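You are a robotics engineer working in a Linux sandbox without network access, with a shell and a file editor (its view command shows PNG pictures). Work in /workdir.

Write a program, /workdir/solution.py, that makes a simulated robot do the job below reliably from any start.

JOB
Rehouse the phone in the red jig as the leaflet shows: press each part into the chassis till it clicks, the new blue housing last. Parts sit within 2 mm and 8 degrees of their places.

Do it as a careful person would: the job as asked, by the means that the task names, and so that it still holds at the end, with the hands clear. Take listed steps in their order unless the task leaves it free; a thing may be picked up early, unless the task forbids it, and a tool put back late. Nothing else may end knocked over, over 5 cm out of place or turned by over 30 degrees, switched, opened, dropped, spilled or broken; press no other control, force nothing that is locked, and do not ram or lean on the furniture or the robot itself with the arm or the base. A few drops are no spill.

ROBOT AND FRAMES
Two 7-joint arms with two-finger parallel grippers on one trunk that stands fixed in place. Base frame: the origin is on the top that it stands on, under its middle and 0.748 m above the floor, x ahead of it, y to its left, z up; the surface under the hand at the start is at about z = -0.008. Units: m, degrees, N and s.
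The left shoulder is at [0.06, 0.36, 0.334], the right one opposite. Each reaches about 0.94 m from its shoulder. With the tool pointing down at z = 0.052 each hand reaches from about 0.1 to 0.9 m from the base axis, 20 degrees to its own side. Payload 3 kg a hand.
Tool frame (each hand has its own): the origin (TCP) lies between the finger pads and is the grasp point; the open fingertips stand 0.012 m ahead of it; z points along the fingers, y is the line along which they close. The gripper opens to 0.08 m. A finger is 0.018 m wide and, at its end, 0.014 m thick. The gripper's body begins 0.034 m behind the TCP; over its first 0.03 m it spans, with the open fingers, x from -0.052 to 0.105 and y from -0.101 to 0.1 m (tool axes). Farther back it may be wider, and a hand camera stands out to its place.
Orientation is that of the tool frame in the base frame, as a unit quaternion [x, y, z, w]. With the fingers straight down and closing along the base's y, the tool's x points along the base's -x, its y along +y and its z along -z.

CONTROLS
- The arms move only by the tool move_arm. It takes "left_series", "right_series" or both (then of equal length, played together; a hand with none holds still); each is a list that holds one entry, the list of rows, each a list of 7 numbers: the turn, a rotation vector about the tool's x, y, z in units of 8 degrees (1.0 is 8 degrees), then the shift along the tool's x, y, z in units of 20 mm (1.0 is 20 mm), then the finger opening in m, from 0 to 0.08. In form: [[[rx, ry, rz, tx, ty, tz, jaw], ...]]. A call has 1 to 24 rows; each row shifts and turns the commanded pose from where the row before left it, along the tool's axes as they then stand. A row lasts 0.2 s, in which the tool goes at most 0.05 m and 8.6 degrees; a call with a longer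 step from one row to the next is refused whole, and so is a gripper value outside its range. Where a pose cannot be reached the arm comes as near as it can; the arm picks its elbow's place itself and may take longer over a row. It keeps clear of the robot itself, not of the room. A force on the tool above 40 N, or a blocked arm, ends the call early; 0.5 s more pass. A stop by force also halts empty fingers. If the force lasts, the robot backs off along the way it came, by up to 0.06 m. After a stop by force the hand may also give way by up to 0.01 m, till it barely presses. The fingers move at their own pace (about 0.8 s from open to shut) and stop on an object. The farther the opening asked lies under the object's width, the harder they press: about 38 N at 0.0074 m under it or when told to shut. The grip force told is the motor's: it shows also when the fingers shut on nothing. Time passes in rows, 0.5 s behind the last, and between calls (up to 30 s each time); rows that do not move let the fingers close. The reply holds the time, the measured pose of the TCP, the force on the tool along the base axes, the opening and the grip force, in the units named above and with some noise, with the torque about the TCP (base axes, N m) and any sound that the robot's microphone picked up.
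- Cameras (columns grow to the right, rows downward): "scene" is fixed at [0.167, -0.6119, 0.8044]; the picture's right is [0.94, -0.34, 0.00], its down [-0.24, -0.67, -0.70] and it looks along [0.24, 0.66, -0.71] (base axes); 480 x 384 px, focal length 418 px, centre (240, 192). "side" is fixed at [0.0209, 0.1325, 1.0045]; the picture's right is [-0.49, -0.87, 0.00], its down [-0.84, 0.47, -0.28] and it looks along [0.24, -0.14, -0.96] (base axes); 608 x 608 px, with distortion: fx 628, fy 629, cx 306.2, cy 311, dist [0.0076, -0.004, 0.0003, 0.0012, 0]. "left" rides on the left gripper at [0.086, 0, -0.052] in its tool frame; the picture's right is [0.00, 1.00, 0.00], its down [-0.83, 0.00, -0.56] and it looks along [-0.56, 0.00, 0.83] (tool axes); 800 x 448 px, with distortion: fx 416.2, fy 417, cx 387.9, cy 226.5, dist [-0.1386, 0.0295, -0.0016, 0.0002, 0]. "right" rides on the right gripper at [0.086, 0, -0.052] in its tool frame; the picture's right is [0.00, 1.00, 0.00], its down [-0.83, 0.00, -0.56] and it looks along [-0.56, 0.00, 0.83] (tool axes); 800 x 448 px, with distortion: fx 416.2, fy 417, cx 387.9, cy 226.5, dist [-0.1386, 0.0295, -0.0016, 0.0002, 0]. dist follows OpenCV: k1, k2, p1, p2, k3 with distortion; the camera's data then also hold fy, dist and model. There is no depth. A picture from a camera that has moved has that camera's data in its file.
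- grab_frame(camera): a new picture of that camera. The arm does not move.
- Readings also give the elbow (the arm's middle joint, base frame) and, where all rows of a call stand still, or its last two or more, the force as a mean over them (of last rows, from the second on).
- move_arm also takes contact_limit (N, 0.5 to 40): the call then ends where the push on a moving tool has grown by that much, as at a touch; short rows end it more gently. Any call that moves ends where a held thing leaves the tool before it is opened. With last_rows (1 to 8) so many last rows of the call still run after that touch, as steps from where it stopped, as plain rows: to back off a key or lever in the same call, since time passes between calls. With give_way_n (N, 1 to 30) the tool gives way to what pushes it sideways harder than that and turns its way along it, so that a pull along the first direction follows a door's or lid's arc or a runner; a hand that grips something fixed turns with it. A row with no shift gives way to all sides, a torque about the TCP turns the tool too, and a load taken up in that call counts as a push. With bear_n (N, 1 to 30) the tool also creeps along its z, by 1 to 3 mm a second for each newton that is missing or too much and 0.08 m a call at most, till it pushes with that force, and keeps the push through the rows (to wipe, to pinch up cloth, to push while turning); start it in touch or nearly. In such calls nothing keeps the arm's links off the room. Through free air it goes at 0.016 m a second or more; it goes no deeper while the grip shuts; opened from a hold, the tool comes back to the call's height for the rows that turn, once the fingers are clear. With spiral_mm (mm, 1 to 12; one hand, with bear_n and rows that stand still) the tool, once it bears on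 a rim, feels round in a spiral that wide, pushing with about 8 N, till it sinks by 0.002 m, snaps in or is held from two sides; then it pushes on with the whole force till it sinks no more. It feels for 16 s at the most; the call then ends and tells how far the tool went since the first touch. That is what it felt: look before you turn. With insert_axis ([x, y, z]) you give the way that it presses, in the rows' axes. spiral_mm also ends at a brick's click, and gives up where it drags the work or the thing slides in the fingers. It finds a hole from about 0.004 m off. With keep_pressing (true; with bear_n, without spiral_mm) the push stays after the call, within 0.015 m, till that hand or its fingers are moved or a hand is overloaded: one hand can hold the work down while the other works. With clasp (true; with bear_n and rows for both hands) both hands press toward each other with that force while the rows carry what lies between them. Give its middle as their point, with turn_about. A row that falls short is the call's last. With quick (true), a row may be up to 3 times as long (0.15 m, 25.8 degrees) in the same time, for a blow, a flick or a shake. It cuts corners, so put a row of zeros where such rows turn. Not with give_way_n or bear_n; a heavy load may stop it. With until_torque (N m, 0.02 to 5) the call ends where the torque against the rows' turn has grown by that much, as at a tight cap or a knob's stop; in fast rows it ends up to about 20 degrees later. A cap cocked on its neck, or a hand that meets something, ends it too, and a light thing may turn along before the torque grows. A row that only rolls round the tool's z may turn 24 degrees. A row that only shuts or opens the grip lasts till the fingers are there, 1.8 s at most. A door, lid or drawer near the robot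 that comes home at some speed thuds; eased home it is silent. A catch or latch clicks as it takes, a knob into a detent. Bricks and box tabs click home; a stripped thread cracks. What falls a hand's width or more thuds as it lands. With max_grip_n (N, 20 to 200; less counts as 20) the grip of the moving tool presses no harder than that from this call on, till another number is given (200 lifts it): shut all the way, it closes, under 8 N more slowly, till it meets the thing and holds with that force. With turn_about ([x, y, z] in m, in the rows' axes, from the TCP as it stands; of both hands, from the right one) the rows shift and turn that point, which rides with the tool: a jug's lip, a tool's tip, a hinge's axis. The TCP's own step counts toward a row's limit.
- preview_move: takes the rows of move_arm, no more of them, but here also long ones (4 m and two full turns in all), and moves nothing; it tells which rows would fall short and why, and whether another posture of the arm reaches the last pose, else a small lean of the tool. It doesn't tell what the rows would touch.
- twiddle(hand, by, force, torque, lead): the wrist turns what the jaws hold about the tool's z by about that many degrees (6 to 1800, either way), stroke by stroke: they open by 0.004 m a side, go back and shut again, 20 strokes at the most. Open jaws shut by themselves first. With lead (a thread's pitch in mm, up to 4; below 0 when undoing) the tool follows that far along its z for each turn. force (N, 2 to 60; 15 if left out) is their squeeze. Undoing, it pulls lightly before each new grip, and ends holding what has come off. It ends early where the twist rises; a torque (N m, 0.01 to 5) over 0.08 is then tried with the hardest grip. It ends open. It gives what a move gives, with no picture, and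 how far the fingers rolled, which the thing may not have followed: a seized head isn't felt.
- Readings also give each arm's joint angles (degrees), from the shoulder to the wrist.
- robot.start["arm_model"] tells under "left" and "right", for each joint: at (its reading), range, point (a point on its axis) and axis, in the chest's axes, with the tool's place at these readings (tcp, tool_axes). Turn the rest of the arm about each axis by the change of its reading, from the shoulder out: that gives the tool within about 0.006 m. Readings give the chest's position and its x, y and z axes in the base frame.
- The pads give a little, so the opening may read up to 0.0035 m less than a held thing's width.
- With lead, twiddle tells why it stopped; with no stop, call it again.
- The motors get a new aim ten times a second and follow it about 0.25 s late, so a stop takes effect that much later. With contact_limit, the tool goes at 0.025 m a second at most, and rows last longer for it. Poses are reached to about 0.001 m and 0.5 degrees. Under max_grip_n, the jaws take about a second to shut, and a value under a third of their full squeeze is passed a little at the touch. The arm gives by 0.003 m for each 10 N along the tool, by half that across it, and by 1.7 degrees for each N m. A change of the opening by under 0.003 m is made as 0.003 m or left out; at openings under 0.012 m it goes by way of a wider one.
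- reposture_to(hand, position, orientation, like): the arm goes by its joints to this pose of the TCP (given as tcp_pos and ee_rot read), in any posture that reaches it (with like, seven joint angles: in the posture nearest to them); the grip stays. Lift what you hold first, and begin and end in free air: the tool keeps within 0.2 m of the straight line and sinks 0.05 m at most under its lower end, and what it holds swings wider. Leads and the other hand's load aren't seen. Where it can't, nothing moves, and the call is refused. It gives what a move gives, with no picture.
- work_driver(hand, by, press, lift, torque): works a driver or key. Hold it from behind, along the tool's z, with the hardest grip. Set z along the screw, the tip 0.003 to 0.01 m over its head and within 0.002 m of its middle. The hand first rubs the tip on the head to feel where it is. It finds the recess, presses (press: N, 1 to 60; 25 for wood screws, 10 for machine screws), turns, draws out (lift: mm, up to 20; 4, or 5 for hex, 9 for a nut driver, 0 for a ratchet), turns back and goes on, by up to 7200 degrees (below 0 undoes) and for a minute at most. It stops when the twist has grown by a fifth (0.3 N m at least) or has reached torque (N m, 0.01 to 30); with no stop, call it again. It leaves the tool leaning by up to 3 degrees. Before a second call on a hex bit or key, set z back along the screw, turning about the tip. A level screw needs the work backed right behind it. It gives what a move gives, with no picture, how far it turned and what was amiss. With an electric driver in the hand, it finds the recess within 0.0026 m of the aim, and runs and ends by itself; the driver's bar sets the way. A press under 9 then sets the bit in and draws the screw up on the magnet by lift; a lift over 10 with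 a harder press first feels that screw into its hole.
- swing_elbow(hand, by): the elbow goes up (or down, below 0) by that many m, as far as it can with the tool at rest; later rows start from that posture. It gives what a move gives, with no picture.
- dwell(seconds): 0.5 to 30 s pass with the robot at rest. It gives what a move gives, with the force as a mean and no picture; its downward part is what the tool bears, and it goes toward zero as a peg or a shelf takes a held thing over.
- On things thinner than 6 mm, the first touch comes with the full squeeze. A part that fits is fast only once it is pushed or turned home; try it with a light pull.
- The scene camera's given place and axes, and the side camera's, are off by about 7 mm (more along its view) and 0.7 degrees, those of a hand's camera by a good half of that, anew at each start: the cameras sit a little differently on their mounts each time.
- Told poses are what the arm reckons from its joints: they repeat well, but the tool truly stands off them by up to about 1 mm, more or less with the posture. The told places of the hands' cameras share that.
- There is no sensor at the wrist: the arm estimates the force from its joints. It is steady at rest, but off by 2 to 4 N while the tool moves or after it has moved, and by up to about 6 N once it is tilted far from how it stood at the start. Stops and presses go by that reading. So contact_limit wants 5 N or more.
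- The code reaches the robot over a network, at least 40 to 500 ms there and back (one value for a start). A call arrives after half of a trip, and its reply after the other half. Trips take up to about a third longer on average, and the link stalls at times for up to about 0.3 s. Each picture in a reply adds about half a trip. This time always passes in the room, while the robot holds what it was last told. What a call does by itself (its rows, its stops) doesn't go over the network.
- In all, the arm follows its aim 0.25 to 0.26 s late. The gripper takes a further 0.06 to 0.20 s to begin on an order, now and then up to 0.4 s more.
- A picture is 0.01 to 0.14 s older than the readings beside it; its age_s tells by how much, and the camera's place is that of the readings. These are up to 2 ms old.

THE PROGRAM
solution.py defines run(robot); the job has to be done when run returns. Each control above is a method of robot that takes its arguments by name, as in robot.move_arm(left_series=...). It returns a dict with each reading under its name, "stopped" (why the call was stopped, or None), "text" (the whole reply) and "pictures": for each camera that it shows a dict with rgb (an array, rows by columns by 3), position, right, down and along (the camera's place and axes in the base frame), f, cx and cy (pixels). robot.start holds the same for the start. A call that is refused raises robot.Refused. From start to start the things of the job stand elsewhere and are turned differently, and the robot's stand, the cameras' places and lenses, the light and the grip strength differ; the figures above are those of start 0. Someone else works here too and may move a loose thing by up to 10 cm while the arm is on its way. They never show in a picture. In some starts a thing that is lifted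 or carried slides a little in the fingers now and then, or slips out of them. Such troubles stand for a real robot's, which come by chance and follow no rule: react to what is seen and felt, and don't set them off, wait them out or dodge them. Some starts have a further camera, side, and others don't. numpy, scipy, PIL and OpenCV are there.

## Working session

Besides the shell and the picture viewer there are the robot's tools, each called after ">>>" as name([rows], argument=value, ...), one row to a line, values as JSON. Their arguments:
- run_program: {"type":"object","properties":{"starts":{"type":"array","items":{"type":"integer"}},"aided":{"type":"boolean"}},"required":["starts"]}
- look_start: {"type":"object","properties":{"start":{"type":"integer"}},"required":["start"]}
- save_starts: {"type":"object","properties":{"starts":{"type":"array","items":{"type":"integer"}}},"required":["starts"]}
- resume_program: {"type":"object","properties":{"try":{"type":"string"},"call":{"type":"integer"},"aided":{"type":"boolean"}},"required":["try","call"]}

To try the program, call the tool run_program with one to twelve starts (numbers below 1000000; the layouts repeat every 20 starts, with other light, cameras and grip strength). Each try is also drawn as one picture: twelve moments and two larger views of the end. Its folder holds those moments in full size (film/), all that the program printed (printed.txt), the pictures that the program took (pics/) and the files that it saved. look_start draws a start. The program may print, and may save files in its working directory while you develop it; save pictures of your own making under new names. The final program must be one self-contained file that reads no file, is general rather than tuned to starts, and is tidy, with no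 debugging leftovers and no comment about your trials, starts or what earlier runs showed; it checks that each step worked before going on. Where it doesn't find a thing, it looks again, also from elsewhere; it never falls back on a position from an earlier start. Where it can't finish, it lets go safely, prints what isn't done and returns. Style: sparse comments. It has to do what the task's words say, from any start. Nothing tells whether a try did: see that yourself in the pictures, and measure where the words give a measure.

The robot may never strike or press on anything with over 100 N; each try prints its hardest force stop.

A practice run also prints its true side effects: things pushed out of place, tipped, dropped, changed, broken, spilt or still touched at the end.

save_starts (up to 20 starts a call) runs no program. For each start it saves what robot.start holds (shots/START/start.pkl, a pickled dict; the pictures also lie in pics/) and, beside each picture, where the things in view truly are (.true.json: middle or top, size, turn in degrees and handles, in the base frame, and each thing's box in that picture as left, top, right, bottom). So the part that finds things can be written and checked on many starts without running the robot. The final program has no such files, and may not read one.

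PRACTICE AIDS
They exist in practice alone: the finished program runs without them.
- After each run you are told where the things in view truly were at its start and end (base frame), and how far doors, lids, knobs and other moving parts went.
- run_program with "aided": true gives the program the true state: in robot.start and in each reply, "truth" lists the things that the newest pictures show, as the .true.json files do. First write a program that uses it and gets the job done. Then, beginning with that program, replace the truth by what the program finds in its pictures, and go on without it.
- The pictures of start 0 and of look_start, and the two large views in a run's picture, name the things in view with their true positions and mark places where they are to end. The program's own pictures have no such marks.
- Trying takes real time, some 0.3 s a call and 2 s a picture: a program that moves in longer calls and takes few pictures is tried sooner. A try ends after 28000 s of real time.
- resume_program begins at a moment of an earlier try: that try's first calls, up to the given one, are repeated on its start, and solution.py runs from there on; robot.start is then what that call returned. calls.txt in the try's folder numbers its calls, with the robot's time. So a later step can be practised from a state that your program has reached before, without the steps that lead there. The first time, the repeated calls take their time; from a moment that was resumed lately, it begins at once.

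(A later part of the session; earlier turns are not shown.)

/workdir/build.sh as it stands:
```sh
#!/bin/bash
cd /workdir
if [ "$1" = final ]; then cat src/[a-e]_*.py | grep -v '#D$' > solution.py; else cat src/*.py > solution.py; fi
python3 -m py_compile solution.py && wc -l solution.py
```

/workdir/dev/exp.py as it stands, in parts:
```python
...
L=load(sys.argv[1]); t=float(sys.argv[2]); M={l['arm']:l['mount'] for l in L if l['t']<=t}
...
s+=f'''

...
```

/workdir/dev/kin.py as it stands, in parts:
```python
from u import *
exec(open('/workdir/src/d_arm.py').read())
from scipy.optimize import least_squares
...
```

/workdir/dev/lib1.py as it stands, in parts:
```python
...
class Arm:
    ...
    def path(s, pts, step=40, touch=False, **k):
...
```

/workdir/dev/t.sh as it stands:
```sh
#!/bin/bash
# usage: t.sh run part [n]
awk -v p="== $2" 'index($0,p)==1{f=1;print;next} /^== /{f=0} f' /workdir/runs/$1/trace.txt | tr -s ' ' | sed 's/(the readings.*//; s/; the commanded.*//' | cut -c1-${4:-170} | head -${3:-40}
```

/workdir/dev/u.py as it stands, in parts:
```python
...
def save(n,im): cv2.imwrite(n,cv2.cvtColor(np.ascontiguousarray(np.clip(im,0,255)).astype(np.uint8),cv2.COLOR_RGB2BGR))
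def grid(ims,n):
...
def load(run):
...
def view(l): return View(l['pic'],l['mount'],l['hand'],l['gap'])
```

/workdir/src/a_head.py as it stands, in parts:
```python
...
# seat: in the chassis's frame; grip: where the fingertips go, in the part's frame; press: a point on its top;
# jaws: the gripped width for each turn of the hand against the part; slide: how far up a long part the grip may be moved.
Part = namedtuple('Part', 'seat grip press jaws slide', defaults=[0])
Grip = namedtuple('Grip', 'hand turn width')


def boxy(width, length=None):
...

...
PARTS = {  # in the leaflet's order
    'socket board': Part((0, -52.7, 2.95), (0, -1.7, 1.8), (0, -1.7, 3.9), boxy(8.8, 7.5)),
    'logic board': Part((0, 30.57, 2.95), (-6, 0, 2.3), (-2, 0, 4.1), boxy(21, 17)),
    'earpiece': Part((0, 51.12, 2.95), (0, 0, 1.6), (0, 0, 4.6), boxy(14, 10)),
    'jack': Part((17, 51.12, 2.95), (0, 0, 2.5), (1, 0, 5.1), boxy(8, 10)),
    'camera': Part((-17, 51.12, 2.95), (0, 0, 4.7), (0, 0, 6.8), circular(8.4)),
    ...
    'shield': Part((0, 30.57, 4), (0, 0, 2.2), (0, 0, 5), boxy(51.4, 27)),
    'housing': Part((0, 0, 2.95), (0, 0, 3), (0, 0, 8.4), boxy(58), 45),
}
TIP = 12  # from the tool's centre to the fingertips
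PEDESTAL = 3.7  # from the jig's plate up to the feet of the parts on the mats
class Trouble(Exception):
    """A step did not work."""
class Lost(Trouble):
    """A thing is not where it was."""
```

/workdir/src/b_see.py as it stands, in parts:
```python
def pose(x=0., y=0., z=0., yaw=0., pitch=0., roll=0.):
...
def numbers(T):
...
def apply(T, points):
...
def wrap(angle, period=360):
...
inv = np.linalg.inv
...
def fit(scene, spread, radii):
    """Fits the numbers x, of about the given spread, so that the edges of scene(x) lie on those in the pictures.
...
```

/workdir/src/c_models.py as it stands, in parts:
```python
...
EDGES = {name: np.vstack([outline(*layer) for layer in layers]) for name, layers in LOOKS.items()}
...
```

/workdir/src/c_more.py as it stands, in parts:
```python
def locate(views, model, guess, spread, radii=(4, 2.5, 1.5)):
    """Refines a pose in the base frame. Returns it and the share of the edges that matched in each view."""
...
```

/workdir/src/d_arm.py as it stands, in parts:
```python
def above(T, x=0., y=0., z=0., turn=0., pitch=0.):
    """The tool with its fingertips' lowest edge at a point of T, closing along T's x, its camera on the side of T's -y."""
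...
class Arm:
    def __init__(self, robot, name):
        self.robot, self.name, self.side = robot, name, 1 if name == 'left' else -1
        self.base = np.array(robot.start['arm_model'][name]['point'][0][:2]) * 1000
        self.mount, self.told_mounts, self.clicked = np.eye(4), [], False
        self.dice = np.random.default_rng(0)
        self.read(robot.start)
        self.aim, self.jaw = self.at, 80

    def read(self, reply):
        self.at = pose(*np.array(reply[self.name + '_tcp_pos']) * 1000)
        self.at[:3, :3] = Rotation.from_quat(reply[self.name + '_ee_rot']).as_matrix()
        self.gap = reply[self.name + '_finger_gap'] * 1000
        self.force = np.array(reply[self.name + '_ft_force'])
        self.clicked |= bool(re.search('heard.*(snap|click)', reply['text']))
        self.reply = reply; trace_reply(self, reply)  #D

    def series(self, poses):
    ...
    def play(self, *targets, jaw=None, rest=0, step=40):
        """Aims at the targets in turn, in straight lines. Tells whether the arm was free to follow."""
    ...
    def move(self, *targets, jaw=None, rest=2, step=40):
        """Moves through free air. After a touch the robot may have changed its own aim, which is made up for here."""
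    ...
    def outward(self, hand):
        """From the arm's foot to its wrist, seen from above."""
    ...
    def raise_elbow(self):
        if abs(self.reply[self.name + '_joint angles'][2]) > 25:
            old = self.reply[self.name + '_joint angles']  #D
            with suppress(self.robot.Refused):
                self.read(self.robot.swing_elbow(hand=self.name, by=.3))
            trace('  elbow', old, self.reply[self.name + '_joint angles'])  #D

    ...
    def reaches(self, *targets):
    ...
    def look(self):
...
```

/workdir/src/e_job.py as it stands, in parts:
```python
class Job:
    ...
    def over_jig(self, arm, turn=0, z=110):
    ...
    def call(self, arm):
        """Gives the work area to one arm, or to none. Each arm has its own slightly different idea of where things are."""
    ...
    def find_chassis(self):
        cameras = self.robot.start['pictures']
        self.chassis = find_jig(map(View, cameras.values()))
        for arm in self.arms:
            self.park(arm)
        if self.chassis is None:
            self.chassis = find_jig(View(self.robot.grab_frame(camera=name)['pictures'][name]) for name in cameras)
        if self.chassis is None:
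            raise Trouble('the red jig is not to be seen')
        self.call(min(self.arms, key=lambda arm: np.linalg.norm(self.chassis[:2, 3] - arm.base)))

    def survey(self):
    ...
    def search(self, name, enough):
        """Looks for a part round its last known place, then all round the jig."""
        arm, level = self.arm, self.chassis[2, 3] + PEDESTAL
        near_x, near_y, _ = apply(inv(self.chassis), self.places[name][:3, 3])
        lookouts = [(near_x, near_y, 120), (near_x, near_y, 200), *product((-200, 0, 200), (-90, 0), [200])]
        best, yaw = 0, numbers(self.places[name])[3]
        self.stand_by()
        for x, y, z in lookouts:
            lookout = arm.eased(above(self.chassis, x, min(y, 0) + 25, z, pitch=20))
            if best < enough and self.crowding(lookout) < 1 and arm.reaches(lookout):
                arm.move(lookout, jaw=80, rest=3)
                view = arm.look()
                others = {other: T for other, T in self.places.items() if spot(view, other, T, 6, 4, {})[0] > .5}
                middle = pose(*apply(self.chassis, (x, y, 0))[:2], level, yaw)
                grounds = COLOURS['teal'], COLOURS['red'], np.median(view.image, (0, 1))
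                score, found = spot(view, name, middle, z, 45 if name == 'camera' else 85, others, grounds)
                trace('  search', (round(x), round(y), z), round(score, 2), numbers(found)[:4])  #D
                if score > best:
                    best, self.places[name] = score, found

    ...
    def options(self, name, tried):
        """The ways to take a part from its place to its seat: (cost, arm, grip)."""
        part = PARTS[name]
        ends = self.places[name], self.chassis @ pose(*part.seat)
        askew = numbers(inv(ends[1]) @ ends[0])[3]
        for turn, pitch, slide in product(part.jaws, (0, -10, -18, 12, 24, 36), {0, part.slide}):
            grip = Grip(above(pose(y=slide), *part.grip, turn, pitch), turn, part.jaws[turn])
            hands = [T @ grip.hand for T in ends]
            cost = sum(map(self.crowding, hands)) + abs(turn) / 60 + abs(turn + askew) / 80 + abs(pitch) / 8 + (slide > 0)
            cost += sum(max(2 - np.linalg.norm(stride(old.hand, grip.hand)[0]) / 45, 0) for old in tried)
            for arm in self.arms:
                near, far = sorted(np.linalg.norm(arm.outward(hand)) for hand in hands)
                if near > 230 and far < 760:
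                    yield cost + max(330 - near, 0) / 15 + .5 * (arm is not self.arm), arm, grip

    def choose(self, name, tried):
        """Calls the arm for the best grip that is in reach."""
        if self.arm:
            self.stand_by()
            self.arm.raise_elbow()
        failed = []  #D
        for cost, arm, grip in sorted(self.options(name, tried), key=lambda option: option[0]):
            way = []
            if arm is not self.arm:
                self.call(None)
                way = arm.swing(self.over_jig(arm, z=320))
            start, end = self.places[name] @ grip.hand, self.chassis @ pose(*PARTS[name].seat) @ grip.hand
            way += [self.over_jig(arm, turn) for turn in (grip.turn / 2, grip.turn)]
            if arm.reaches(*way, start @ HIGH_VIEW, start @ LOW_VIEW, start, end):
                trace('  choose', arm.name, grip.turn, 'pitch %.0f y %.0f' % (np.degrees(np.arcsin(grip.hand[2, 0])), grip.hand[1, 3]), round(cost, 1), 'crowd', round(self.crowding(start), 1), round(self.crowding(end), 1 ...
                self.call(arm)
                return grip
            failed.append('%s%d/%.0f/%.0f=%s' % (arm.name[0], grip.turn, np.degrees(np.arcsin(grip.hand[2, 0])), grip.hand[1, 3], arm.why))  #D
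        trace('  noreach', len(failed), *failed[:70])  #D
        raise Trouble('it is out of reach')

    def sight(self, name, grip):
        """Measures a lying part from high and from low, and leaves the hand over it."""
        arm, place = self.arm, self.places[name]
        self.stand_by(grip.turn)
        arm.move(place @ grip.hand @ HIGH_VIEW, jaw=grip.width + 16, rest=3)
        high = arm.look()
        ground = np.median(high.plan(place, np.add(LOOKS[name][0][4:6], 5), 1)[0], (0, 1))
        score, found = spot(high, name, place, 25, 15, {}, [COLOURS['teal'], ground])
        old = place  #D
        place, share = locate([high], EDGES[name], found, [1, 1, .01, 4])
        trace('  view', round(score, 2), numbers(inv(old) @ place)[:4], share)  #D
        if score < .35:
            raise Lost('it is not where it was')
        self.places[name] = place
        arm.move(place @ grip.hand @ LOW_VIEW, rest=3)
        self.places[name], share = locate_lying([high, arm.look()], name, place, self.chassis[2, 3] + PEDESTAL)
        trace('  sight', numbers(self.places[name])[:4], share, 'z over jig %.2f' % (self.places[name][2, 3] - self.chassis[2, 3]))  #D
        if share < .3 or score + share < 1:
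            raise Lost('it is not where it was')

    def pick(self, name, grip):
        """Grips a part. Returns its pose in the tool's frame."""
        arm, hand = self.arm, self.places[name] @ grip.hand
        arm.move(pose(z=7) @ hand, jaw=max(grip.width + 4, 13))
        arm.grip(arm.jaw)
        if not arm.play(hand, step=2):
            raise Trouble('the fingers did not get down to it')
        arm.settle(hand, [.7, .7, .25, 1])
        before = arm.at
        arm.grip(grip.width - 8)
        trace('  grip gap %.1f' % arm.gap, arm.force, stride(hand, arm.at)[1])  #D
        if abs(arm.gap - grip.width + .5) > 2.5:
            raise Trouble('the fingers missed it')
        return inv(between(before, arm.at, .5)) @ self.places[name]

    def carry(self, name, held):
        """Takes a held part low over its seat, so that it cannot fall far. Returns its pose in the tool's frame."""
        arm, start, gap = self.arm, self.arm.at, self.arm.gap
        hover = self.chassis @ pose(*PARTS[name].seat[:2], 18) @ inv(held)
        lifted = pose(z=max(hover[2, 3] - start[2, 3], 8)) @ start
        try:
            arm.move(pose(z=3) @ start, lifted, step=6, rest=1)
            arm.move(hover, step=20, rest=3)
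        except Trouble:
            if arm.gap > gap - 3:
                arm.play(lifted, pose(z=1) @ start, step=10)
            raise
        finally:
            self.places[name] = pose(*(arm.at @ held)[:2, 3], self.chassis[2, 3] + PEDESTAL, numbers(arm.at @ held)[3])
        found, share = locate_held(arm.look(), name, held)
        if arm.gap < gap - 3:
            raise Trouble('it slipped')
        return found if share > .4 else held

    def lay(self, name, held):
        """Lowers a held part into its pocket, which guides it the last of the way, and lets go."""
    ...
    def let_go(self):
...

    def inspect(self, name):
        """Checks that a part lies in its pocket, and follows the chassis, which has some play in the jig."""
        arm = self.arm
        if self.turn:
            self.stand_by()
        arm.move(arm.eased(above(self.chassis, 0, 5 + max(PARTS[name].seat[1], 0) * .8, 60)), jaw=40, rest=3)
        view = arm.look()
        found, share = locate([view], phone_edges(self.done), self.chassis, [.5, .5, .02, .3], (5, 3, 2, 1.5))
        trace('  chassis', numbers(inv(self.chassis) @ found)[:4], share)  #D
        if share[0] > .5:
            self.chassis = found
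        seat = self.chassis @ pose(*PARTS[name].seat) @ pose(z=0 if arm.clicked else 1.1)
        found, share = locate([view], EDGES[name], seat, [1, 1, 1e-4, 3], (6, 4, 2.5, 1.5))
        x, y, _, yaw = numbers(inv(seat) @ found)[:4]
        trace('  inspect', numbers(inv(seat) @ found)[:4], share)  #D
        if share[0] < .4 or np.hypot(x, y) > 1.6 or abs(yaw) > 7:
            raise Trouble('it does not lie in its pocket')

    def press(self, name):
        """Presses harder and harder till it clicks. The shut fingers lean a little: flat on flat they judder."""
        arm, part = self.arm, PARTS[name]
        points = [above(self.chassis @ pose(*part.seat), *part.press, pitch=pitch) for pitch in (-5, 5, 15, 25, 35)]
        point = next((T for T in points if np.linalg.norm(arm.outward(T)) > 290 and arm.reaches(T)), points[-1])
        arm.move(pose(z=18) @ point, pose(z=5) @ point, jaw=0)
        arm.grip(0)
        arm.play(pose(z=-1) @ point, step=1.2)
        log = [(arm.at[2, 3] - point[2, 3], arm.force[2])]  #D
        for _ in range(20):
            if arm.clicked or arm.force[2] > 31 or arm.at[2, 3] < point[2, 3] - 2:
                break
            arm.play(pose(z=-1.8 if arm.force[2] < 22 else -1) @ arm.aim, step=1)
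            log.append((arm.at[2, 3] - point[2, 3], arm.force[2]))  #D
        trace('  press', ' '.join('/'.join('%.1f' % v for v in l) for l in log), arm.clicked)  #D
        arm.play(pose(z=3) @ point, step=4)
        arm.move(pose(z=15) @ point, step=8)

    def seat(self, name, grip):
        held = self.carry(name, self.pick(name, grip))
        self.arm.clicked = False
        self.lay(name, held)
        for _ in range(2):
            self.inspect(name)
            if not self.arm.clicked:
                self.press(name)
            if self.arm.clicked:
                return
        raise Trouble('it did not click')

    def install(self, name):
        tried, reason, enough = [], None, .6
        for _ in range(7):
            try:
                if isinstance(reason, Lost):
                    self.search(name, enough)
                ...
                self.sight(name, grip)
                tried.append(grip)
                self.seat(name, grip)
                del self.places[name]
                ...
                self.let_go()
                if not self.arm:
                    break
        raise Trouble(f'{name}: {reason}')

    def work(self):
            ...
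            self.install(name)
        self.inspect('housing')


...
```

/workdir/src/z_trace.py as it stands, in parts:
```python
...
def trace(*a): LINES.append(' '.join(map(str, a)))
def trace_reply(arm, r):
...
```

View /workdir/v/a.png

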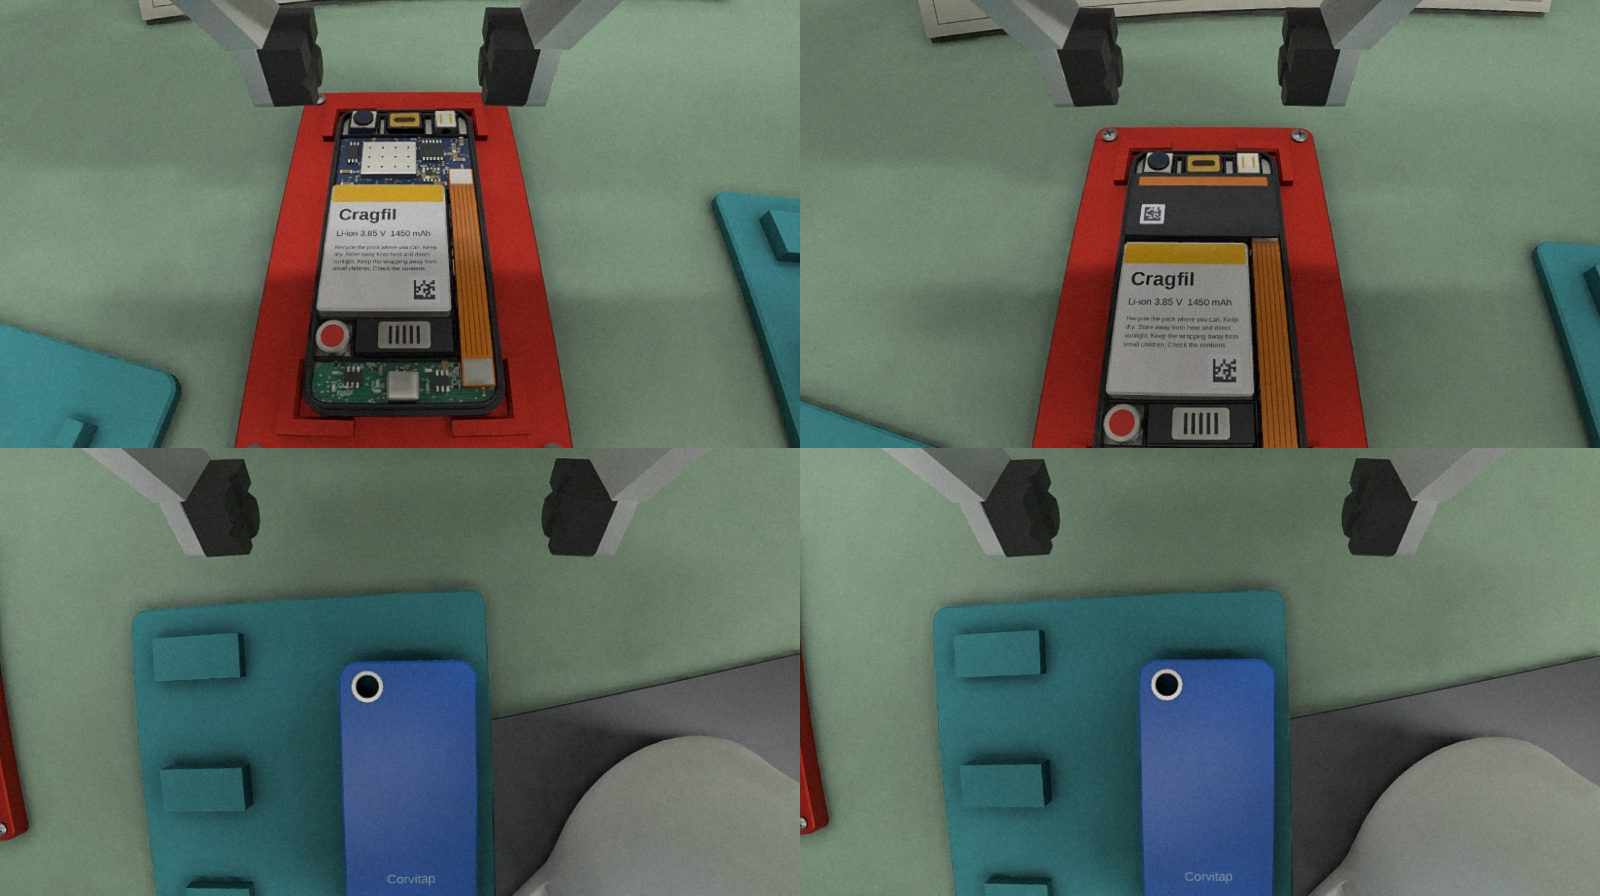

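```bash
cd /workdir && cat runs/*/trace.txt runs/*/printed.txt 2>/dev/null | grep -o "heard[^']*" | sort | uniq -c; for r in 019_start21 027_start27 029_start34 029_start39 029_start64; do echo $r $(grep -c 'heard: snap' runs/$r/trace.txt); done; grep -h "  press" runs/02[79]*/trace.txt | cut -c8-120 | paste - - | column -t -s$'\t'; grep -B3 -A3 ' 56[2-5]\.' runs/029_start64/calls.txt
```

```text
      2 heard: pop
     94 heard: snap
019_start21 19
027_start27 11
029_start34 10
029_start39 11
029_start64 10
415 557.9 s preview_move
416 559.7 s move_arm
417 560.8 s move_arm
418 562.9 s move_arm
419 564.0 s move_arm
420 565.7 s move_arm
421 567.8 s move_arm
422 569.0 s swing_elbow
423 569.4 s preview_movebash: column: command not found
```

```bash
cd /workdir && grep -h "  press" runs/02[79]*/trace.txt | cut -c9-120 | sed 's/ True//' | paste -sd'|' ; grep -B6 -A3 'heard: pop' $(grep -l 'heard: pop' runs/*/trace.txt runs/*/printed.txt | head -1) | cut -c1-200
```

```text
1.6/8.0 0.4/11.9|1.4/7.2 0.4/0.5|1.6/4.3 0.5/-0.3|1.6/3.6 1.3/9.8 1.2/14.5 1.1/17.2 0.2/19.4|1.6/4.8 1.3/9.1 1.2/11.8 1.1/16.7 0.8/21.4 0.7/25.1 0.7/27.8 0.6/30.2 0.6/32.8 False|1.9/6.1 1.5/10.3 0.7/13.4|1.6/7.2 1.3/9.8 -0.1/14.1|0.6/6.0|1.3/8.4 1.1/10.4 0.1/14.2|1.5/9.3 0.7/12.1|1.6/8.0 1.3/13.5 1.1/14.2 0.3/18.9|1.8/10.6 1.6/15.8 1.4/18.9 0.5/23.7|1.7/7.7 0.8/9.6|1.4/9.4 1.3/11.9 1.1/17.5 0.1/19.7|1.5/4.6 0.4/8.3|1.4/8.3 1.2/11.5 1.1/17.6 0.9/23.0 0.1/23.0|1.5/8.1 1.3/10.8 1.1/16.3 1.1/19.4 0.2/21.4|0.2/9.0|1.5/5.7 0.3/1.2|1.1/6.1 0.9/9.5 -0.2/13.2|1.4/8.9 1.3/10.0 1.2/15.6 1.1/21.0 1.1/23.9 0.2/24.2|1.3/5.2 1.0/10.4 0.9/13.0 0.0/16.1|1.8/13.4|1.3/16.2 1.2/17.6 0.6/3.7|1.8/10.5 1.7/14.4 0.3/18.8|1.9/12.2 0.6/13.7|0.8/7.4|1.2/16.0|1.3/9.9|1.0/11.2|1.9/12.3 1.0/17.6|1.0/12.3 -0.0/18.9|2.0/13.7 0.9/16.1|1.9/14.9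 1.8/14.6 0.7/17.6|1.5/5.7 1.2/10.5 0.2/14.3|1.8/10.8 1.7/13.4 1.5/18.9 0.4/21.5|1.4/10.7 1.3/14.0 0.2/18.8|2.0/11.7 1.8/14.7 1.6/20.4 1.5/26.1 1.2/28.9 1.2/29.1 0.6/32.3|1.3/10.4 0.3/11.0|0.7/11.1|0.4/5.9|1.1/7.8|1.2/7.2 0.8/14.0 0.0/14.0
   settle 1 [ 0.24 -0.3   0.45 -0.07 -0.11  0.11]
  down [-0.2   0.04  1.45 -0.18  0.11 -0.11] [ 0.9  0.3 -0.4]
  chassis [-0.08  0.28  0.04  0.28] [0.81]
  inspect [-0.05 -0.26  0.   -0.34] [0.99]
   >> 562.9 ['heard: snap'] [1.  2.4 7.8]
  press 1.1/7.8 True
   >> 564.0 ['heard: pop'] [ 1.3  0.  -2. ]
== shield 565.7
   >> 569.0 ['left hand out of reach, approached as far as the arm can: row 1'] [ 0.3 -1.1 -1.3]
  elbow [26.8, -4.6, 39.5, 160.4, 7.6, 23.3, 57.1] [26.8, -4.6, 39.4, 160.4, 7.5, 23.3, 57.1]
```

```bash
cd /workdir && cat > dev/ed.py <<'E'
def sub(f, *pairs):
    p='/workdir/src/'+f; s=open(p).read()
    for a,b in zip(pairs[::2],pairs[1::2]):
        assert s.count(a)==1,(s.count(a),a)
        s=s.replace(a,b)
    open(p,'w').write(s)
def fn(f, name, text):
    import re
    p='/workdir/src/'+f; s=open(p).read()
    m=re.search(r'^( *)def %s\(.*?\n(?=\n+ {0,4}(?:def |class )(?<!        def )|\n\n\S|\Z)'%name,s,re.S|re.M) 
    if m[1]=='': m=re.search(r'^def %s\(.*?\n(?=\n\n\S|\Z)'%name,s,re.S|re.M)
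    open(p,'w').write(s[:m.start()]+text.lstrip('\n')+s[m.end():])
E
cd dev && python3 - <<'E'
from ed import *
sub('a_head.py',"""# jaws: the gripped width for each turn of the hand against the part; slide: how far up a long part the grip may be moved.
Part = namedtuple('Part', 'seat grip press jaws slide', defaults=[0])
Grip = namedtuple('Grip', 'hand turn width')
""","""# jaws: the gripped width for each turn of the hand against the part;
# slide, skew: how far up a long part, and how far askew, it may be gripped where room is short.
Part = namedtuple('Part', 'seat grip press jaws slide skew', defaults=[0, 0])
Grip = namedtuple('Grip', 'hand turn width span')
""","boxy(58), 45),","boxy(58), 45, 22),")
sub('d_arm.py',"self.mount, self.told_mounts, self.clicked = np.eye(4), [], False","self.mount, self.told_mounts, self.clicks = np.eye(4), [], 0",
"""        self.clicked |= bool(re.search('heard.*(snap|click)', reply['text']))
        self.reply = reply; trace_reply(self, reply)  #D
""","""        self.joints = reply[self.name + '_joint angles']
        heard = ''.join(re.findall('heard.*', reply['text']))
        self.clicks += heard.count('snap') - heard.count('pop')
        self.reply = reply; trace_reply(self, reply)  #D
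""","if abs(self.reply[self.name + '_joint angles'][2]) > 25:","if abs(self.joints[1]) > 12 and abs(self.joints[2]) > 35:")
sub('e_job.py',"""        for turn, pitch, slide in product(part.jaws, (0, -10, -18, 12, 24, 36), {0, part.slide}):
            grip = Grip(above(pose(y=slide), *part.grip, turn, pitch), turn, part.jaws[turn])
""","""        arms = [arm for arm in self.arms if np.linalg.norm(arm.outward(self.over_jig(arm))) < 700]
        for turn, pitch, slide, skew in product(part.jaws, (0, -10, -18, 12, 24, 36), {0, part.slide}, {0, part.skew, -part.skew}):
            span = part.jaws[turn] / np.cos(np.radians(skew)) + 18 * np.tan(np.radians(abs(skew)))
            grip = Grip(above(pose(y=slide), *part.grip, turn + skew, pitch), turn + skew, part.jaws[turn], span)
""","""+ abs(pitch) / 8 + (slide > 0)
""","""+ abs(pitch) / 8
            cost += (slide > 0) + abs(skew) / 3
""","""            for arm in self.arms:
                near""","""            for arm in arms:
                near""",
"""        old = place  #D
        place, share = locate([high], EDGES[name], found, [1, 1, .01, 4])
""","""        old = place  #D
        fits = [locate([high], EDGES[name], guess, [1, 1, .01, 4], (6, 4, 2.5, 1.5)) for guess in (found, place)]
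        place, share = max(fits, key=lambda f: f[1][0])
""","if score < .35:","if max(score, share[0]) < .35:","if share < .3 or score + share < 1:","if share < np.clip(1 - score, .3, .6):",
"def inspect(self, name):","def inspect(self, name, proud=1.1):","pose(z=0 if arm.clicked else 1.1)","pose(z=proud)",
"""        self.inspect('housing')
""","""            for other in reversed(self.done):
                if sum(arm.clicks for arm in self.arms) < len(self.done):
                    trace('TROUBLE loose')  #D
                    self.press(other)
        self.inspect('housing', 0)
""","""        raise Trouble('it is out of reach')""","""        raise Lost('it is out of reach')""",
"""                if not self.arm:
                    break
""","",
"""        self.call(min(self.arms, key=lambda arm: np.linalg.norm(self.chassis[:2, 3] - arm.base)))
""","""        self.arms.sort(key=lambda arm: np.linalg.norm(self.chassis[:2, 3] - arm.base))
        self.call(self.arms[0])
""","""        arm, level = self.arm, self.chassis[2, 3] + PEDESTAL
""","""        self.call(self.arm or self.arms[0])
        arm, level = self.arm, self.chassis[2, 3] + PEDESTAL
""")
fn('e_job.py','press','''
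    def press(self, name):
        """Presses harder and harder till it clicks, then home. The shut fingers lean a little: flat on flat they judder."""
        arm, part, before = self.arm, PARTS[name], self.arm.clicks
        points = [above(self.chassis @ pose(*part.seat), *part.press, pitch=pitch) for pitch in (-5, 5, 15, 25, 35)]
        point = next((T for T in points if np.linalg.norm(arm.outward(T)) > 290 and arm.reaches(T)), points[-1])
        arm.move(pose(z=18) @ point, pose(z=5) @ point, jaw=0)
        arm.grip(0)
        free = arm.play(pose(z=-.5) @ point, step=1.2)
        log = [(arm.at[2, 3] - point[2, 3], arm.force[2])]  #D
        for _ in range(20):
            clicked = arm.clicks > before
            if arm.force[2] > (22 if clicked else 33) or arm.at[2, 3] < point[2, 3] - 2 or clicked and not free:
                break
            free = arm.play(pose(z=-1.8 if arm.force[2] < 22 else -1) @ arm.aim, step=1)
            log.append((arm.at[2, 3] - point[2, 3], arm.force[2]))  #D
            if clicked and arm.force[2] > 12:
                break
        trace('  press', ' '.join('/'.join('%.1f' % v for v in l) for l in log), arm.clicks - before)  #D
        arm.play(pose(z=3) @ point, step=3)
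        arm.move(pose(z=15) @ point, step=8)
''')
fn('e_job.py','seat','''
    def seat(self, name, grip):
        held = self.carry(name, grip, self.pick(name, grip))
        before = self.arm.clicks
        self.lay(name, held)
        for _ in range(3):
            self.inspect(name)
            self.press(name)
            if self.arm.clicks > before:
                return
        raise Trouble('it did not click')
''')
fn('e_job.py','carry','''
    def carry(self, name, grip, held):
        """Takes a held part low over its seat, so that it cannot fall far. Returns its pose in the tool's frame."""
        arm, start = self.arm, self.arm.at
        hover = self.chassis @ pose(*PARTS[name].seat[:2], 18) @ inv(held)
        lifted = pose(z=max(hover[2, 3] - start[2, 3], 8)) @ start
        try:
            arm.move(pose(z=3) @ start, lifted, step=6, rest=1)
            arm.move(hover, step=20, rest=3)
        except Trouble:
            if arm.gap > grip.width - 4:
                arm.play(lifted, pose(z=1) @ start, step=10)
            raise
        finally:
            self.places[name] = pose(*(arm.at @ held)[:2, 3], self.chassis[2, 3] + PEDESTAL, numbers(arm.at @ held)[3])
        if arm.gap < grip.width - 4:
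            raise Trouble('it slipped')
        trace('  gap', arm.gap)  #D
        found, share = locate_held(arm.look(), name, held, wrap(grip.turn, 90) * (grip.span > grip.width))
        return found if share > .4 else held
''')
fn('c_more.py','locate_held','''
def locate_held(view, name, held, skew):
    """Refines a part's pose in the tool's frame across the line of sight, which is all that one picture tells well."""
    pivot, fits = pose(*apply(inv(held), (0, 0, TIP))[:2]), []
    for turn in np.linspace(0, skew, int(abs(skew) / 2) + 1):
        guess = held @ pivot @ pose(yaw=turn) @ inv(pivot)
        T = inv(view.camera) @ view.hand @ guess
        sight = inv(T)[:3, 3] / np.linalg.norm(T[:3, 3])
        level = np.cross(sight, [0, 0, 1]) / np.hypot(*sight[:2])
        across = np.array([level, np.cross(sight, level)])
        for spread, radii in (.5, (5, 3, 2, 1.5)), (2, (16, 10, 5, 3, 1.5)):
            x, count = fit(lambda x: [(view, EDGES[name], T @ pose(*x[:2] @ across, x[2]), True)], [.5, spread, 1], radii)
            fits.append((guess @ pose(*x[:2] @ across, x[2]), *count[0]))
    found, matched, shown = max(fits, key=lambda f: f[1])
    trace('  held', numbers(inv(held) @ found)[:4], round(matched / max(shown, 20), 2))  #D
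    return found, matched / max(shown, 20)
''')
E
cd .. && ./build.sh && grep -n 'def ' src/e_job.py src/c_more.py | wc -l; grep -n ' 45[01]\.' runs/029_start34/calls.txt; cat > /tmp/b.py <<'E'
def body(self, R, L):
    self.arm = L if L.at[2, 3] < 200 else R; self.chassis_for = {R: self.chassis, L: self.chassis}
    self.done = list(PARTS)[:-1]; self.places = {'housing': pose(155, -232, self.chassis[2, 3] + 3.7, -127)}
    trace('== housing'); self.install('housing'); self.inspect('housing', 0); self.call(None)
E
python3 dev/exp.py 029_start34 451 /tmp/b.py
```

```text
916 solution.py
32
380:380 451.4 s move_arm
```

```bash
cd /workdir/dev && python3 - <<'E'
from ed import *
sub('e_job.py',"jaw=max(grip.width + 4, 13))","jaw=max(grip.span + 4, 13))","if abs(arm.gap - grip.width + .5) > 2.5:","if not grip.width - 3 < arm.gap < grip.span + 2:","jaw=grip.width + 16","jaw=grip.span + 16")
E
cd ..; python3 dev/exp.py 029_start34 451 /tmp/b.py
```

```text
(no output)
```

>>> resume_program(try="029_start34", call=380)

```text
start 34: the program crashed; ended at 681 s after 700 calls; force stops 2, the hardest at 40 N; side effects: none; picture: runs/030_start34/film.png
truly, at the start (base frame, m): blue logic board middle [0.265, -0.194, 0.007], turned -128.0 degrees; green socket board middle [0.183, 0.176, 0.007], turned -98.0 degrees; square camera middle [0.295, 0.182, 0.008], turned -100.0 degrees; gold earpiece middle [0.287, 0.133, 0.007], turned -102.0 degrees; white headphone jack middle [0.278, 0.083, 0.007], turned -97.0 degrees; round vibration motor middle [0.241, 0.191, 0.007], turned -99.0 degrees; long loudspeaker middle [0.233, 0.142, 0.007], turned -101.0 degrees; orange link strip middle [0.196, 0.094, 0.007], turned -103.0 degrees; black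 board shield middle [0.216, -0.159, 0.007], turned -123.0 degrees; small phone battery middle [0.159, -0.12, 0.008], turned -125.0 degrees; new blue housing middle [0.155, -0.232, 0.009], turned -127.0 degrees; phone leaflet middle [0.505, -0.035, 0.124], turned -108.0 degrees; blue charging board middle [0.384, 0.275, 0.034], turned -96.0 degrees; silver torch lens middle [0.326, 0.283, 0.01], turned -96.0 degrees; peg holder middle [0.317, 0.284, 0.0], turned -96.0 degrees; blue port bung middle [0.284, 0.265, 0.01], turned -96.0 degrees
truly, at the end (base frame, m): blue logic board middle [0.299, -0.026, 0.006], turned -96.0 degrees; green socket board middle [0.216, -0.017, 0.006], turned -96.0 degrees; square camera middle [0.321, -0.011, 0.008], turned -94.0 degrees; gold earpiece middle [0.319, -0.028, 0.007], turned -96.0 degrees; white headphone jack middle [0.317, -0.045, 0.007], turned -96.0 degrees; round vibration motor middle [0.231, 0.002, 0.006], turned -95.0 degrees; long loudspeaker middle [0.229, -0.019, 0.007], turned -96.0 degrees; orange link strip middle [0.251, -0.042, 0.006], turned -96.0 degrees; black board shield middle [0.299, -0.026, 0.008], turned -97.0 degrees; small phone battery middle [0.26, -0.016, 0.007], turned -97.0 degrees; new blue housing middle [0.161, -0.209, 0.011], turned -129.0 degrees; large parts mat middle [0.189, -0.186, 0.002], turned -127.0 degrees; stripped phone chassis middle [0.269, -0.023, 0.005], turned -96.0 degrees; phone leaflet middle [0.505, -0.035, 0.124], turned -108.0 degrees; small parts mat middle [0.233, 0.142, -0.002], turned -100.0 degrees
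Traceback (most recent call last):
  File "solution.py", line 924, in run
    try: body(job, *job.arms)
         ~~~~^^^^^^^^^^^^^^^^
  File "solution.py", line 929, in body
    trace('== housing'); self.install('housing'); self.inspect('housing', 0); self.call(None)
                         ~~~~~~~~~~~~^^^^^^^^^^^
  File "solution.py", line 870, in install
    raise Trouble(f'{name}: {reason}')
<run_path>.Trouble: housing: it is not where it was
```

```bash
cd /workdir; dev/t.sh $(ls runs | tail -1) housing 40
```

```text
== housing
 choose left 22 pitch 24 y 44 11.7 crowd 0.0 0.0 after 55 ['l0/0/0=hlgeB:43']
 view 0.53 [ 0.2 0.32 -0. 0.34] [0.85]
 sight [ 155.15 -232.09 4.76 -126.78] 0.8059701492537313 z over jig 3.74
 settle 4 [ 0.56 0.16 0.38 -0.1 0.12 0.19]
 >> 474.7 ['stopped in row 1 (left hand): the held thing left the tool
 grip gap 50.2 [0.9 0.1 1.8] [ 0.8 -3.12 -6.03]
TROUBLE the fingers missed it 475.5
 choose left 22 pitch 24 y 44 13.7 crowd 0.0 0.0 after 66 ['l0/0/0=hlgeB:42']
 view 0.49 [ 1.37 -1.99 -0. 3.6 ] [0.82]
 sight [ 152.89 -231.68 4.82 -123.38] 0.7839195979899497 z over jig 3.80
 settle 0 [ 0.42 -0.1 0.17 -0.05 -0.23 -0.2 ]
 >> 499.8 ['stopped in row 1 (left hand): the force on the tool passed its limit at 40 N 
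 grip gap 50.2 [ 0.2 -0.2 -0.8] [-0.3 -0.41 -3.82]
TROUBLE the fingers missed it 500.6
 late (array([ 0. , 0.11, -0.11]), array([1.1, 1.1, 2.2])) [-0.8 1.2 0.5]
 RESYNC (array([ 0. , 0.11, -0.11]), array([1. , 0.9, 2.1])) [-0.6 1.2 0.5]
 choose left 22 pitch 24 y 44 15.7 crowd 0.0 0.0 after 91 ['l0/0/0=hlgeB:43']
 late (array([ 0.38, -0.02, 0.21]), array([ 0.76, 0.08, -1.41])) [-1.3 0.1 -0.3]
 RESYNC (array([ 0.38, -0.02, 0.21]), array([ 0.71, 0.1 , -1.55])) [-1.1 0.2 -0.4]
 view 0.5 [-5.58 -1.91 -0. -1.6 ] [0.85]
 sight [ 154.75 -225.51 4.74 -125.13] 0.8325123152709359 z over jig 3.72
 settle 1 [-0.34 0.49 -0.29 0.02 -0.32 0.22]
 >> 545.5 ['stopped in row 1 (left hand): the held thing left the tool
 grip gap 49.6 [-0.2 0.3 1.8] [ 0.56 -0.86 -2.32]
TROUBLE the fingers missed it 546.3
 choose left -158 pitch -18 y 42 16.2 crowd 0.0 0.0 after 91 ['l0/0/0=hlgeB:38']
 view 0.55 [-5.63 -3.93 -0. -2.88] [0.31]
 sight [ 154.43 -218.39 4.57 -128.94] 0.3412091551224391 z over jig 3.55
TROUBLE it is not where it was 571.8
 search (206, -94, 120) 0.63 [ 155.38 -217.22 4.72 -128.94]
 choose left -202 pitch 36 y -1 17.5 crowd 0.0 0.0 after 100 ['l0/0/0=hlgeB:30']
 view 0.58 [ 0.44 -3.17 -0. 0.54] [0.55]
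 sight [ 153.73 -216.81 1.2 -128.06] 0.5873015873015873 z over jig 0.18
 settle 0 [-3.47 -1.16 1.78 0.54 -0.25 0.42]
 grip gap 51.3 [-5.2 -1. 11.2] [ 4.6 2.36 -3.55]
TROUBLE the fingers missed it 618.2
 choose left 22 pitch 24 y 44 17.7 crowd 0.0 0.0 after 96 ['l0/0/0=hlgB:34']
 view 0.66 [-4.96 2.65 0. 2.8 ] [0.67]
 sight [ 158.38 -214.41 3.51 -125.69] 0.46951902398156903 z over jig 2.49
```

```bash
cd /workdir/dev && python3 - <<'E'
from u import *
L=load('030_start34'); ims=[view(l).image[::-1,::-1] for l in (L[1],L[2],L[-1])]
ims.append(cv2.resize(cv2.imread(sorted(glob.glob('../runs/027_start27/film/*'))[-1])[...,::-1],None,fx=1,fy=1)[-448:])
L=load('029_start39'); ims+=[view(l).image[::-1,::-1] for l in L[-3:-1]]
save('../v/a.png',grid(ims,2))
E
```

```text
(no output)
```

View /workdir/v/a.png

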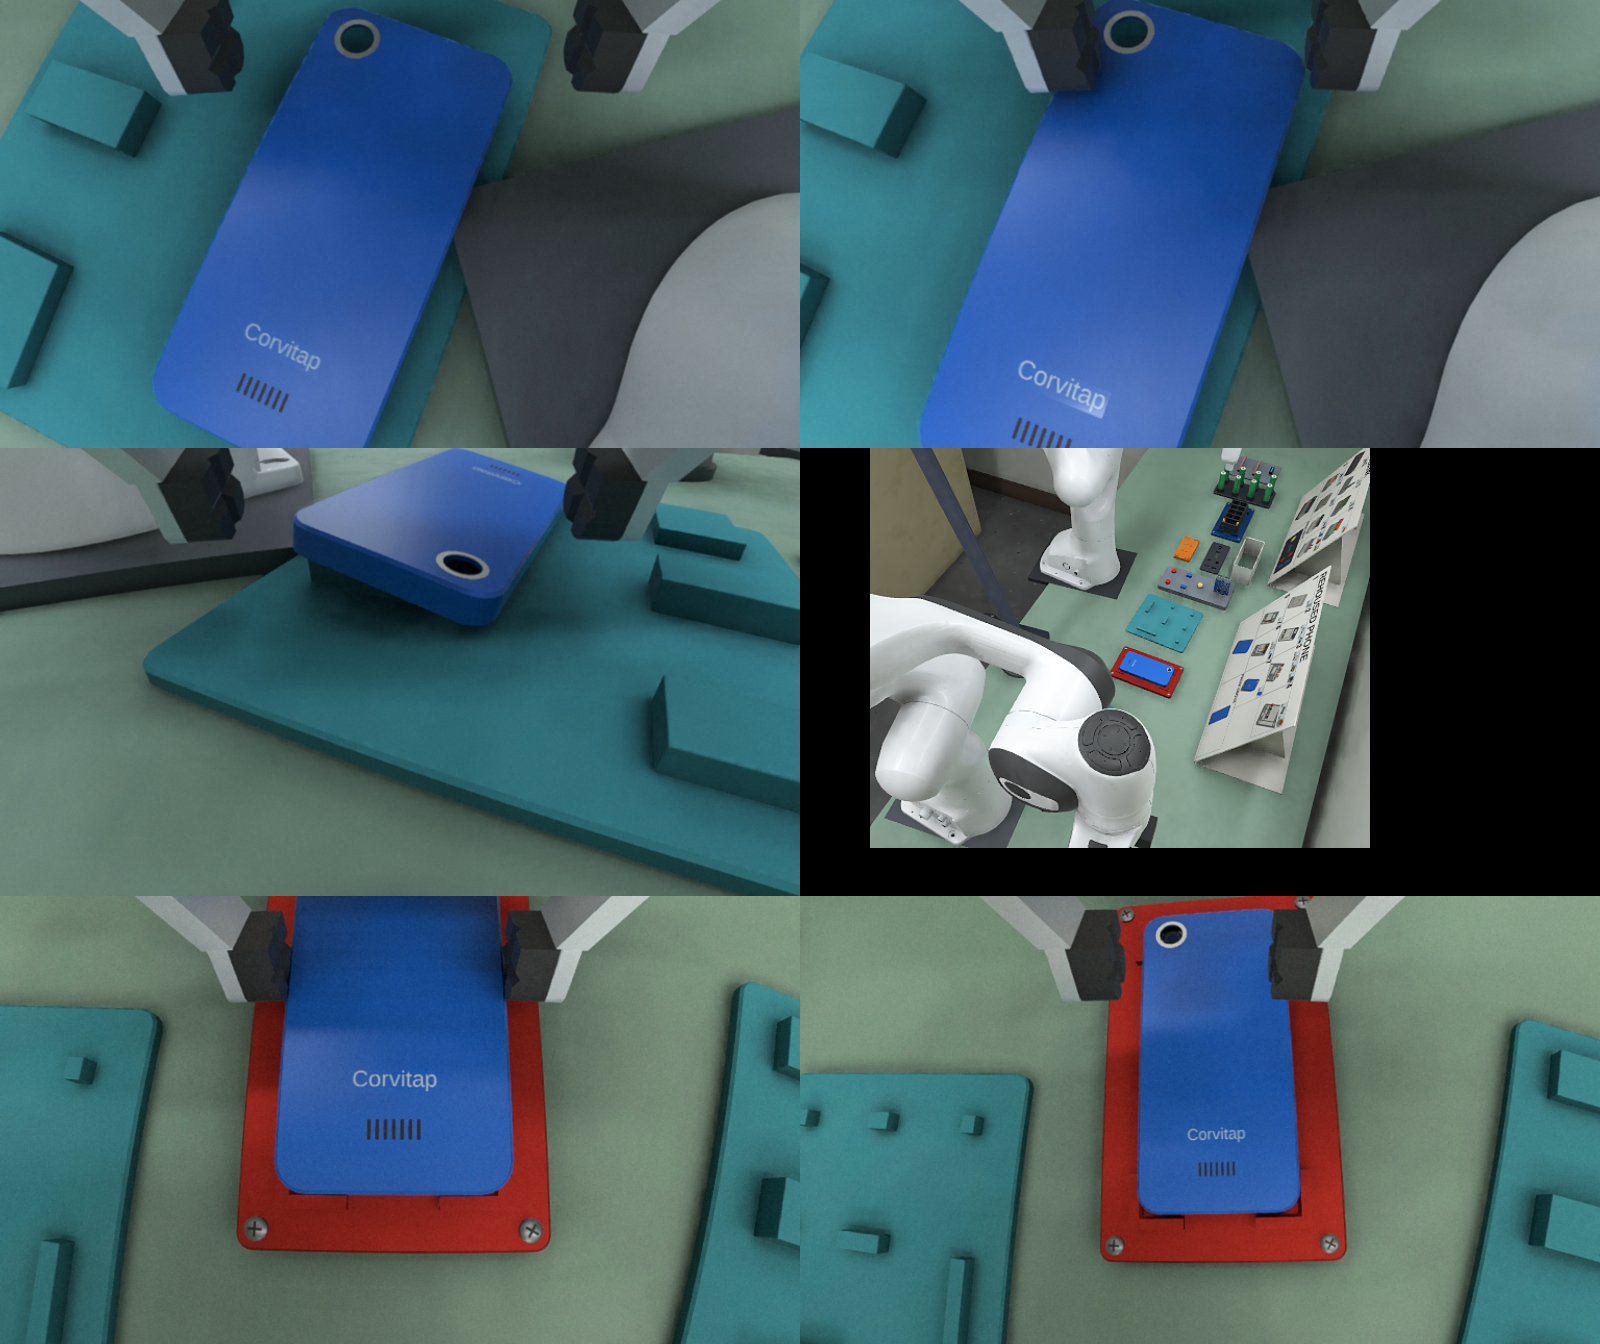

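```bash
cd /workdir/dev && python3 - <<'E'
from ed import *
sub('a_head.py',"'hand turn width span'","'hand turn skew width span'")
sub('e_job.py',"""            grip = Grip(above(pose(y=slide), *part.grip, turn + skew, pitch), turn + skew, part.jaws[turn], span)
""","""            hand = above(pose(0, slide, -abs(pitch) / 4 if skew else 0), *part.grip, turn + skew, pitch)
            grip = Grip(hand, turn + skew, skew, part.jaws[turn], span)
""","locate_held(arm.look(), name, held, wrap(grip.turn, 90) * (grip.span > grip.width))","locate_held(arm.look(), name, held)",
"""        trace('  gap', arm.gap)  #D
""","",
"""    def carry(self""","""    def swivel(self, name, grip):
        \"\"\"Turns a part that can only be pinched askew where it lies.\"\"\"
        held = self.pick(name, grip)
        held, _ = locate_held(self.arm.look(), name, held, grip.skew)
        self.places[name] = self.places[name] @ pose(yaw=grip.skew)
        self.arm.play(pose(z=.5) @ self.places[name] @ inv(held), step=2)
        self.let_go()

    def carry(self""",
"""                tried.append(grip)
""","""                if grip.skew:
                    self.swivel(name, grip)
                    grip = self.choose(name, tried)
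                    self.sight(name, grip)
                tried.append(grip)
""")
sub('e_job.py',"""                if grip.skew:
                    self.swivel(name, grip)
                    grip = self.choose(name, tried)
                    self.sight(name, grip)
""","""                if grip.skew:
                    self.swivel(name, grip)
                    reason = 'there is no room to grip it'
                    continue
""")
sub('c_more.py',"held, skew):","held, skew=0):")
E
cd ..; python3 dev/exp.py 029_start34 451 /tmp/b.py
```

```text
(no output)
```

>>> resume_program(try="029_start34", call=380)

```text
start 34: the program ran to its end; ended at 527 s after 118 calls; force stops 0; side effects: none; picture: runs/031_start34/film.png
truly, at the start (base frame, m): blue logic board middle [0.265, -0.194, 0.007], turned -128.0 degrees; green socket board middle [0.183, 0.176, 0.007], turned -98.0 degrees; square camera middle [0.295, 0.182, 0.008], turned -100.0 degrees; gold earpiece middle [0.287, 0.133, 0.007], turned -102.0 degrees; white headphone jack middle [0.278, 0.083, 0.007], turned -97.0 degrees; round vibration motor middle [0.241, 0.191, 0.007], turned -99.0 degrees; long loudspeaker middle [0.233, 0.142, 0.007], turned -101.0 degrees; orange link strip middle [0.196, 0.094, 0.007], turned -103.0 degrees; black board shield middle [0.216, -0.159, 0.007], turned -123.0 degrees; small phone battery middle [0.159, -0.12, 0.008], turned -125.0 degrees; new blue housing middle [0.155, -0.232, 0.009], turned -127.0 degrees; phone leaflet middle [0.505, -0.035, 0.124], turned -108.0 degrees; blue charging board middle [0.384, 0.275, 0.034], turned -96.0 degrees; silver torch lens middle [0.326, 0.283, 0.01], turned -96.0 degrees;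 peg holder middle [0.317, 0.284, 0.0], turned -96.0 degrees; blue port bung middle [0.284, 0.265, 0.01], turned -96.0 degrees
truly, at the end (base frame, m): green socket board middle [0.216, -0.017, 0.006], turned -96.0 degrees; square camera middle [0.321, -0.011, 0.008], turned -94.0 degrees; gold earpiece middle [0.319, -0.028, 0.007], turned -96.0 degrees; white headphone jack middle [0.317, -0.045, 0.007], turned -96.0 degrees; long loudspeaker middle [0.228, -0.019, 0.007], turned -96.0 degrees; orange link strip middle [0.251, -0.042, 0.006], turned -96.0 degrees; black board shield middle [0.299, -0.026, 0.008], turned -97.0 degrees; small phone battery middle [0.26, -0.016, 0.007], turned -97.0 degrees; new blue housing middle [0.268, -0.023, 0.009], turned -96.0 degrees; white sleeve middle [0.43, 0.407, 0.022], turned -96.0 degrees; blue charging board middle [0.384, 0.275, 0.034], turned -96.0 degrees; power bank leaflet middle [0.617, 0.559, 0.124], turned -96.0 degrees; orange cell spacer middle [0.255, 0.426, -0.002], turned -96.0 degrees; blue port bung middle [0.289, 0.311, 0.01], turned -96.0 degrees; silver torch lens middle [0.326, 0.283, 0.01], turned -96.0 degrees; peg holder middle [0.317, 0.284, 0.0], turned -96.0 degrees
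```

```bash
cd /workdir; dev/t.sh $(ls runs | tail -1) housing 30
```

```text
== housing
 choose left 22 pitch 24 y 44 11.7 crowd 0.0 0.0 after 55 ['l0/0/0=hlgeB:43']
 view 0.48 [ 0.15 0.18 -0. 0.43] [0.85]
 sight [ 155.34 -231.87 4.73 -126.79] 0.7738693467336684 z over jig 3.71
 settle 0 [ 0.59 0.16 -0.13 0.13 0.26 0.03]
 grip gap 60.0 [-1.2 0.6 0.8] [-0.28 0.2 0.03]
 held [15.46 -1.71 -0.69 17.12] 0.48
 choose left 0 pitch 24 y 43 4.1 crowd 0.0 0.0 after 9 ['l0/0/0=hlgeB:37']
 view 0.31 [-1.81 -3.51 -0. -2.39] [0.78]
 sight [ 152.59 -228.65 4.85 -107.07] 0.7864583333333334 z over jig 3.82
 settle 0 [ 0.03 0.35 0.05 0.32 0.1 -0.27]
 grip gap 57.4 [0.6 0.4 1.9] [ 0.01 -0.39 -0.15]
 held [0.21 0.13 0.01 0.09] 0.96
 settle 0 [ 0.21 0.32 -0.58 -0.17 -0.01 -0.21]
 down [-0.06 -0.19 1.8 0.02 -0.12 -0.02] [-1.5 -0.2 0.2]
 chassis [-0.23 -0.17 0. -0.23] [0.04]
 inspect [-0.08 -0.06 0. -0.13] [0.8]
 >> 512.0 ['heard: snap'] [-2.8 7.9 19.2]
 press 1.4/7.8 1.3/10.4 1.1/16.2 0.2/19.2 0.1/24.6 1
 chassis [-0.18 -0.42 -0. 0.1 ] [1.]
 inspect [-0.05 -0.1 0. -0.07] [0.93]
 late (array([ 0.34, -0.11, -0.23]), array([1.6, 1.3, 2. ])) [ 1. -0.1 1.1]
 RESYNC (array([ 0.34, -0.11, -0.23]), array([1.5, 1.1, 2. ])) [1.2 0. 0.9]
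```

```bash
cd /workdir && ./build.sh && cat > dev/sum.py <<'E'
# usage: sum.py N|name..: short account of the last N runs
import sys,os,re
a=sys.argv[1:]; runs=sorted(os.listdir('runs'))
runs=runs[-int(a[0]):] if a[0].isdigit() else a
for r in runs:
    pr=open(f'runs/{r}/printed.txt').read().strip().splitlines()
    print('#',r,pr[-1][:100] if pr else '')
    if not os.path.exists(f'runs/{r}/trace.txt'): continue
    T=re.sub(' +',' ',open(f'runs/{r}/trace.txt').read()).replace('[ ','[').replace(' ]',']')
    for b in T.split('\n== '):
        ls=b.split('\n'); odd=[l for l in ls[1:] if re.search('TROUBLE|search|left the tool|blocked|thud|pop|limit at [5-9]',l)]
        odd=[re.sub(r'\(the readings.*|; the commanded.*|TROUBLE |stopped in row \d+ \(\w+ hand\): |the force on the tool passed its ','',l.strip())[:70] for l in odd[:6]]
        odd+=[re.sub(r"choose | \[.*",'',l) for l in ls if 'choose' in l and not re.search(' 0 pitch',l)][:1]
        if odd: print('  ',ls[0][:22],'|',' | '.join(odd))
E
```

```text
928 solution.py
```

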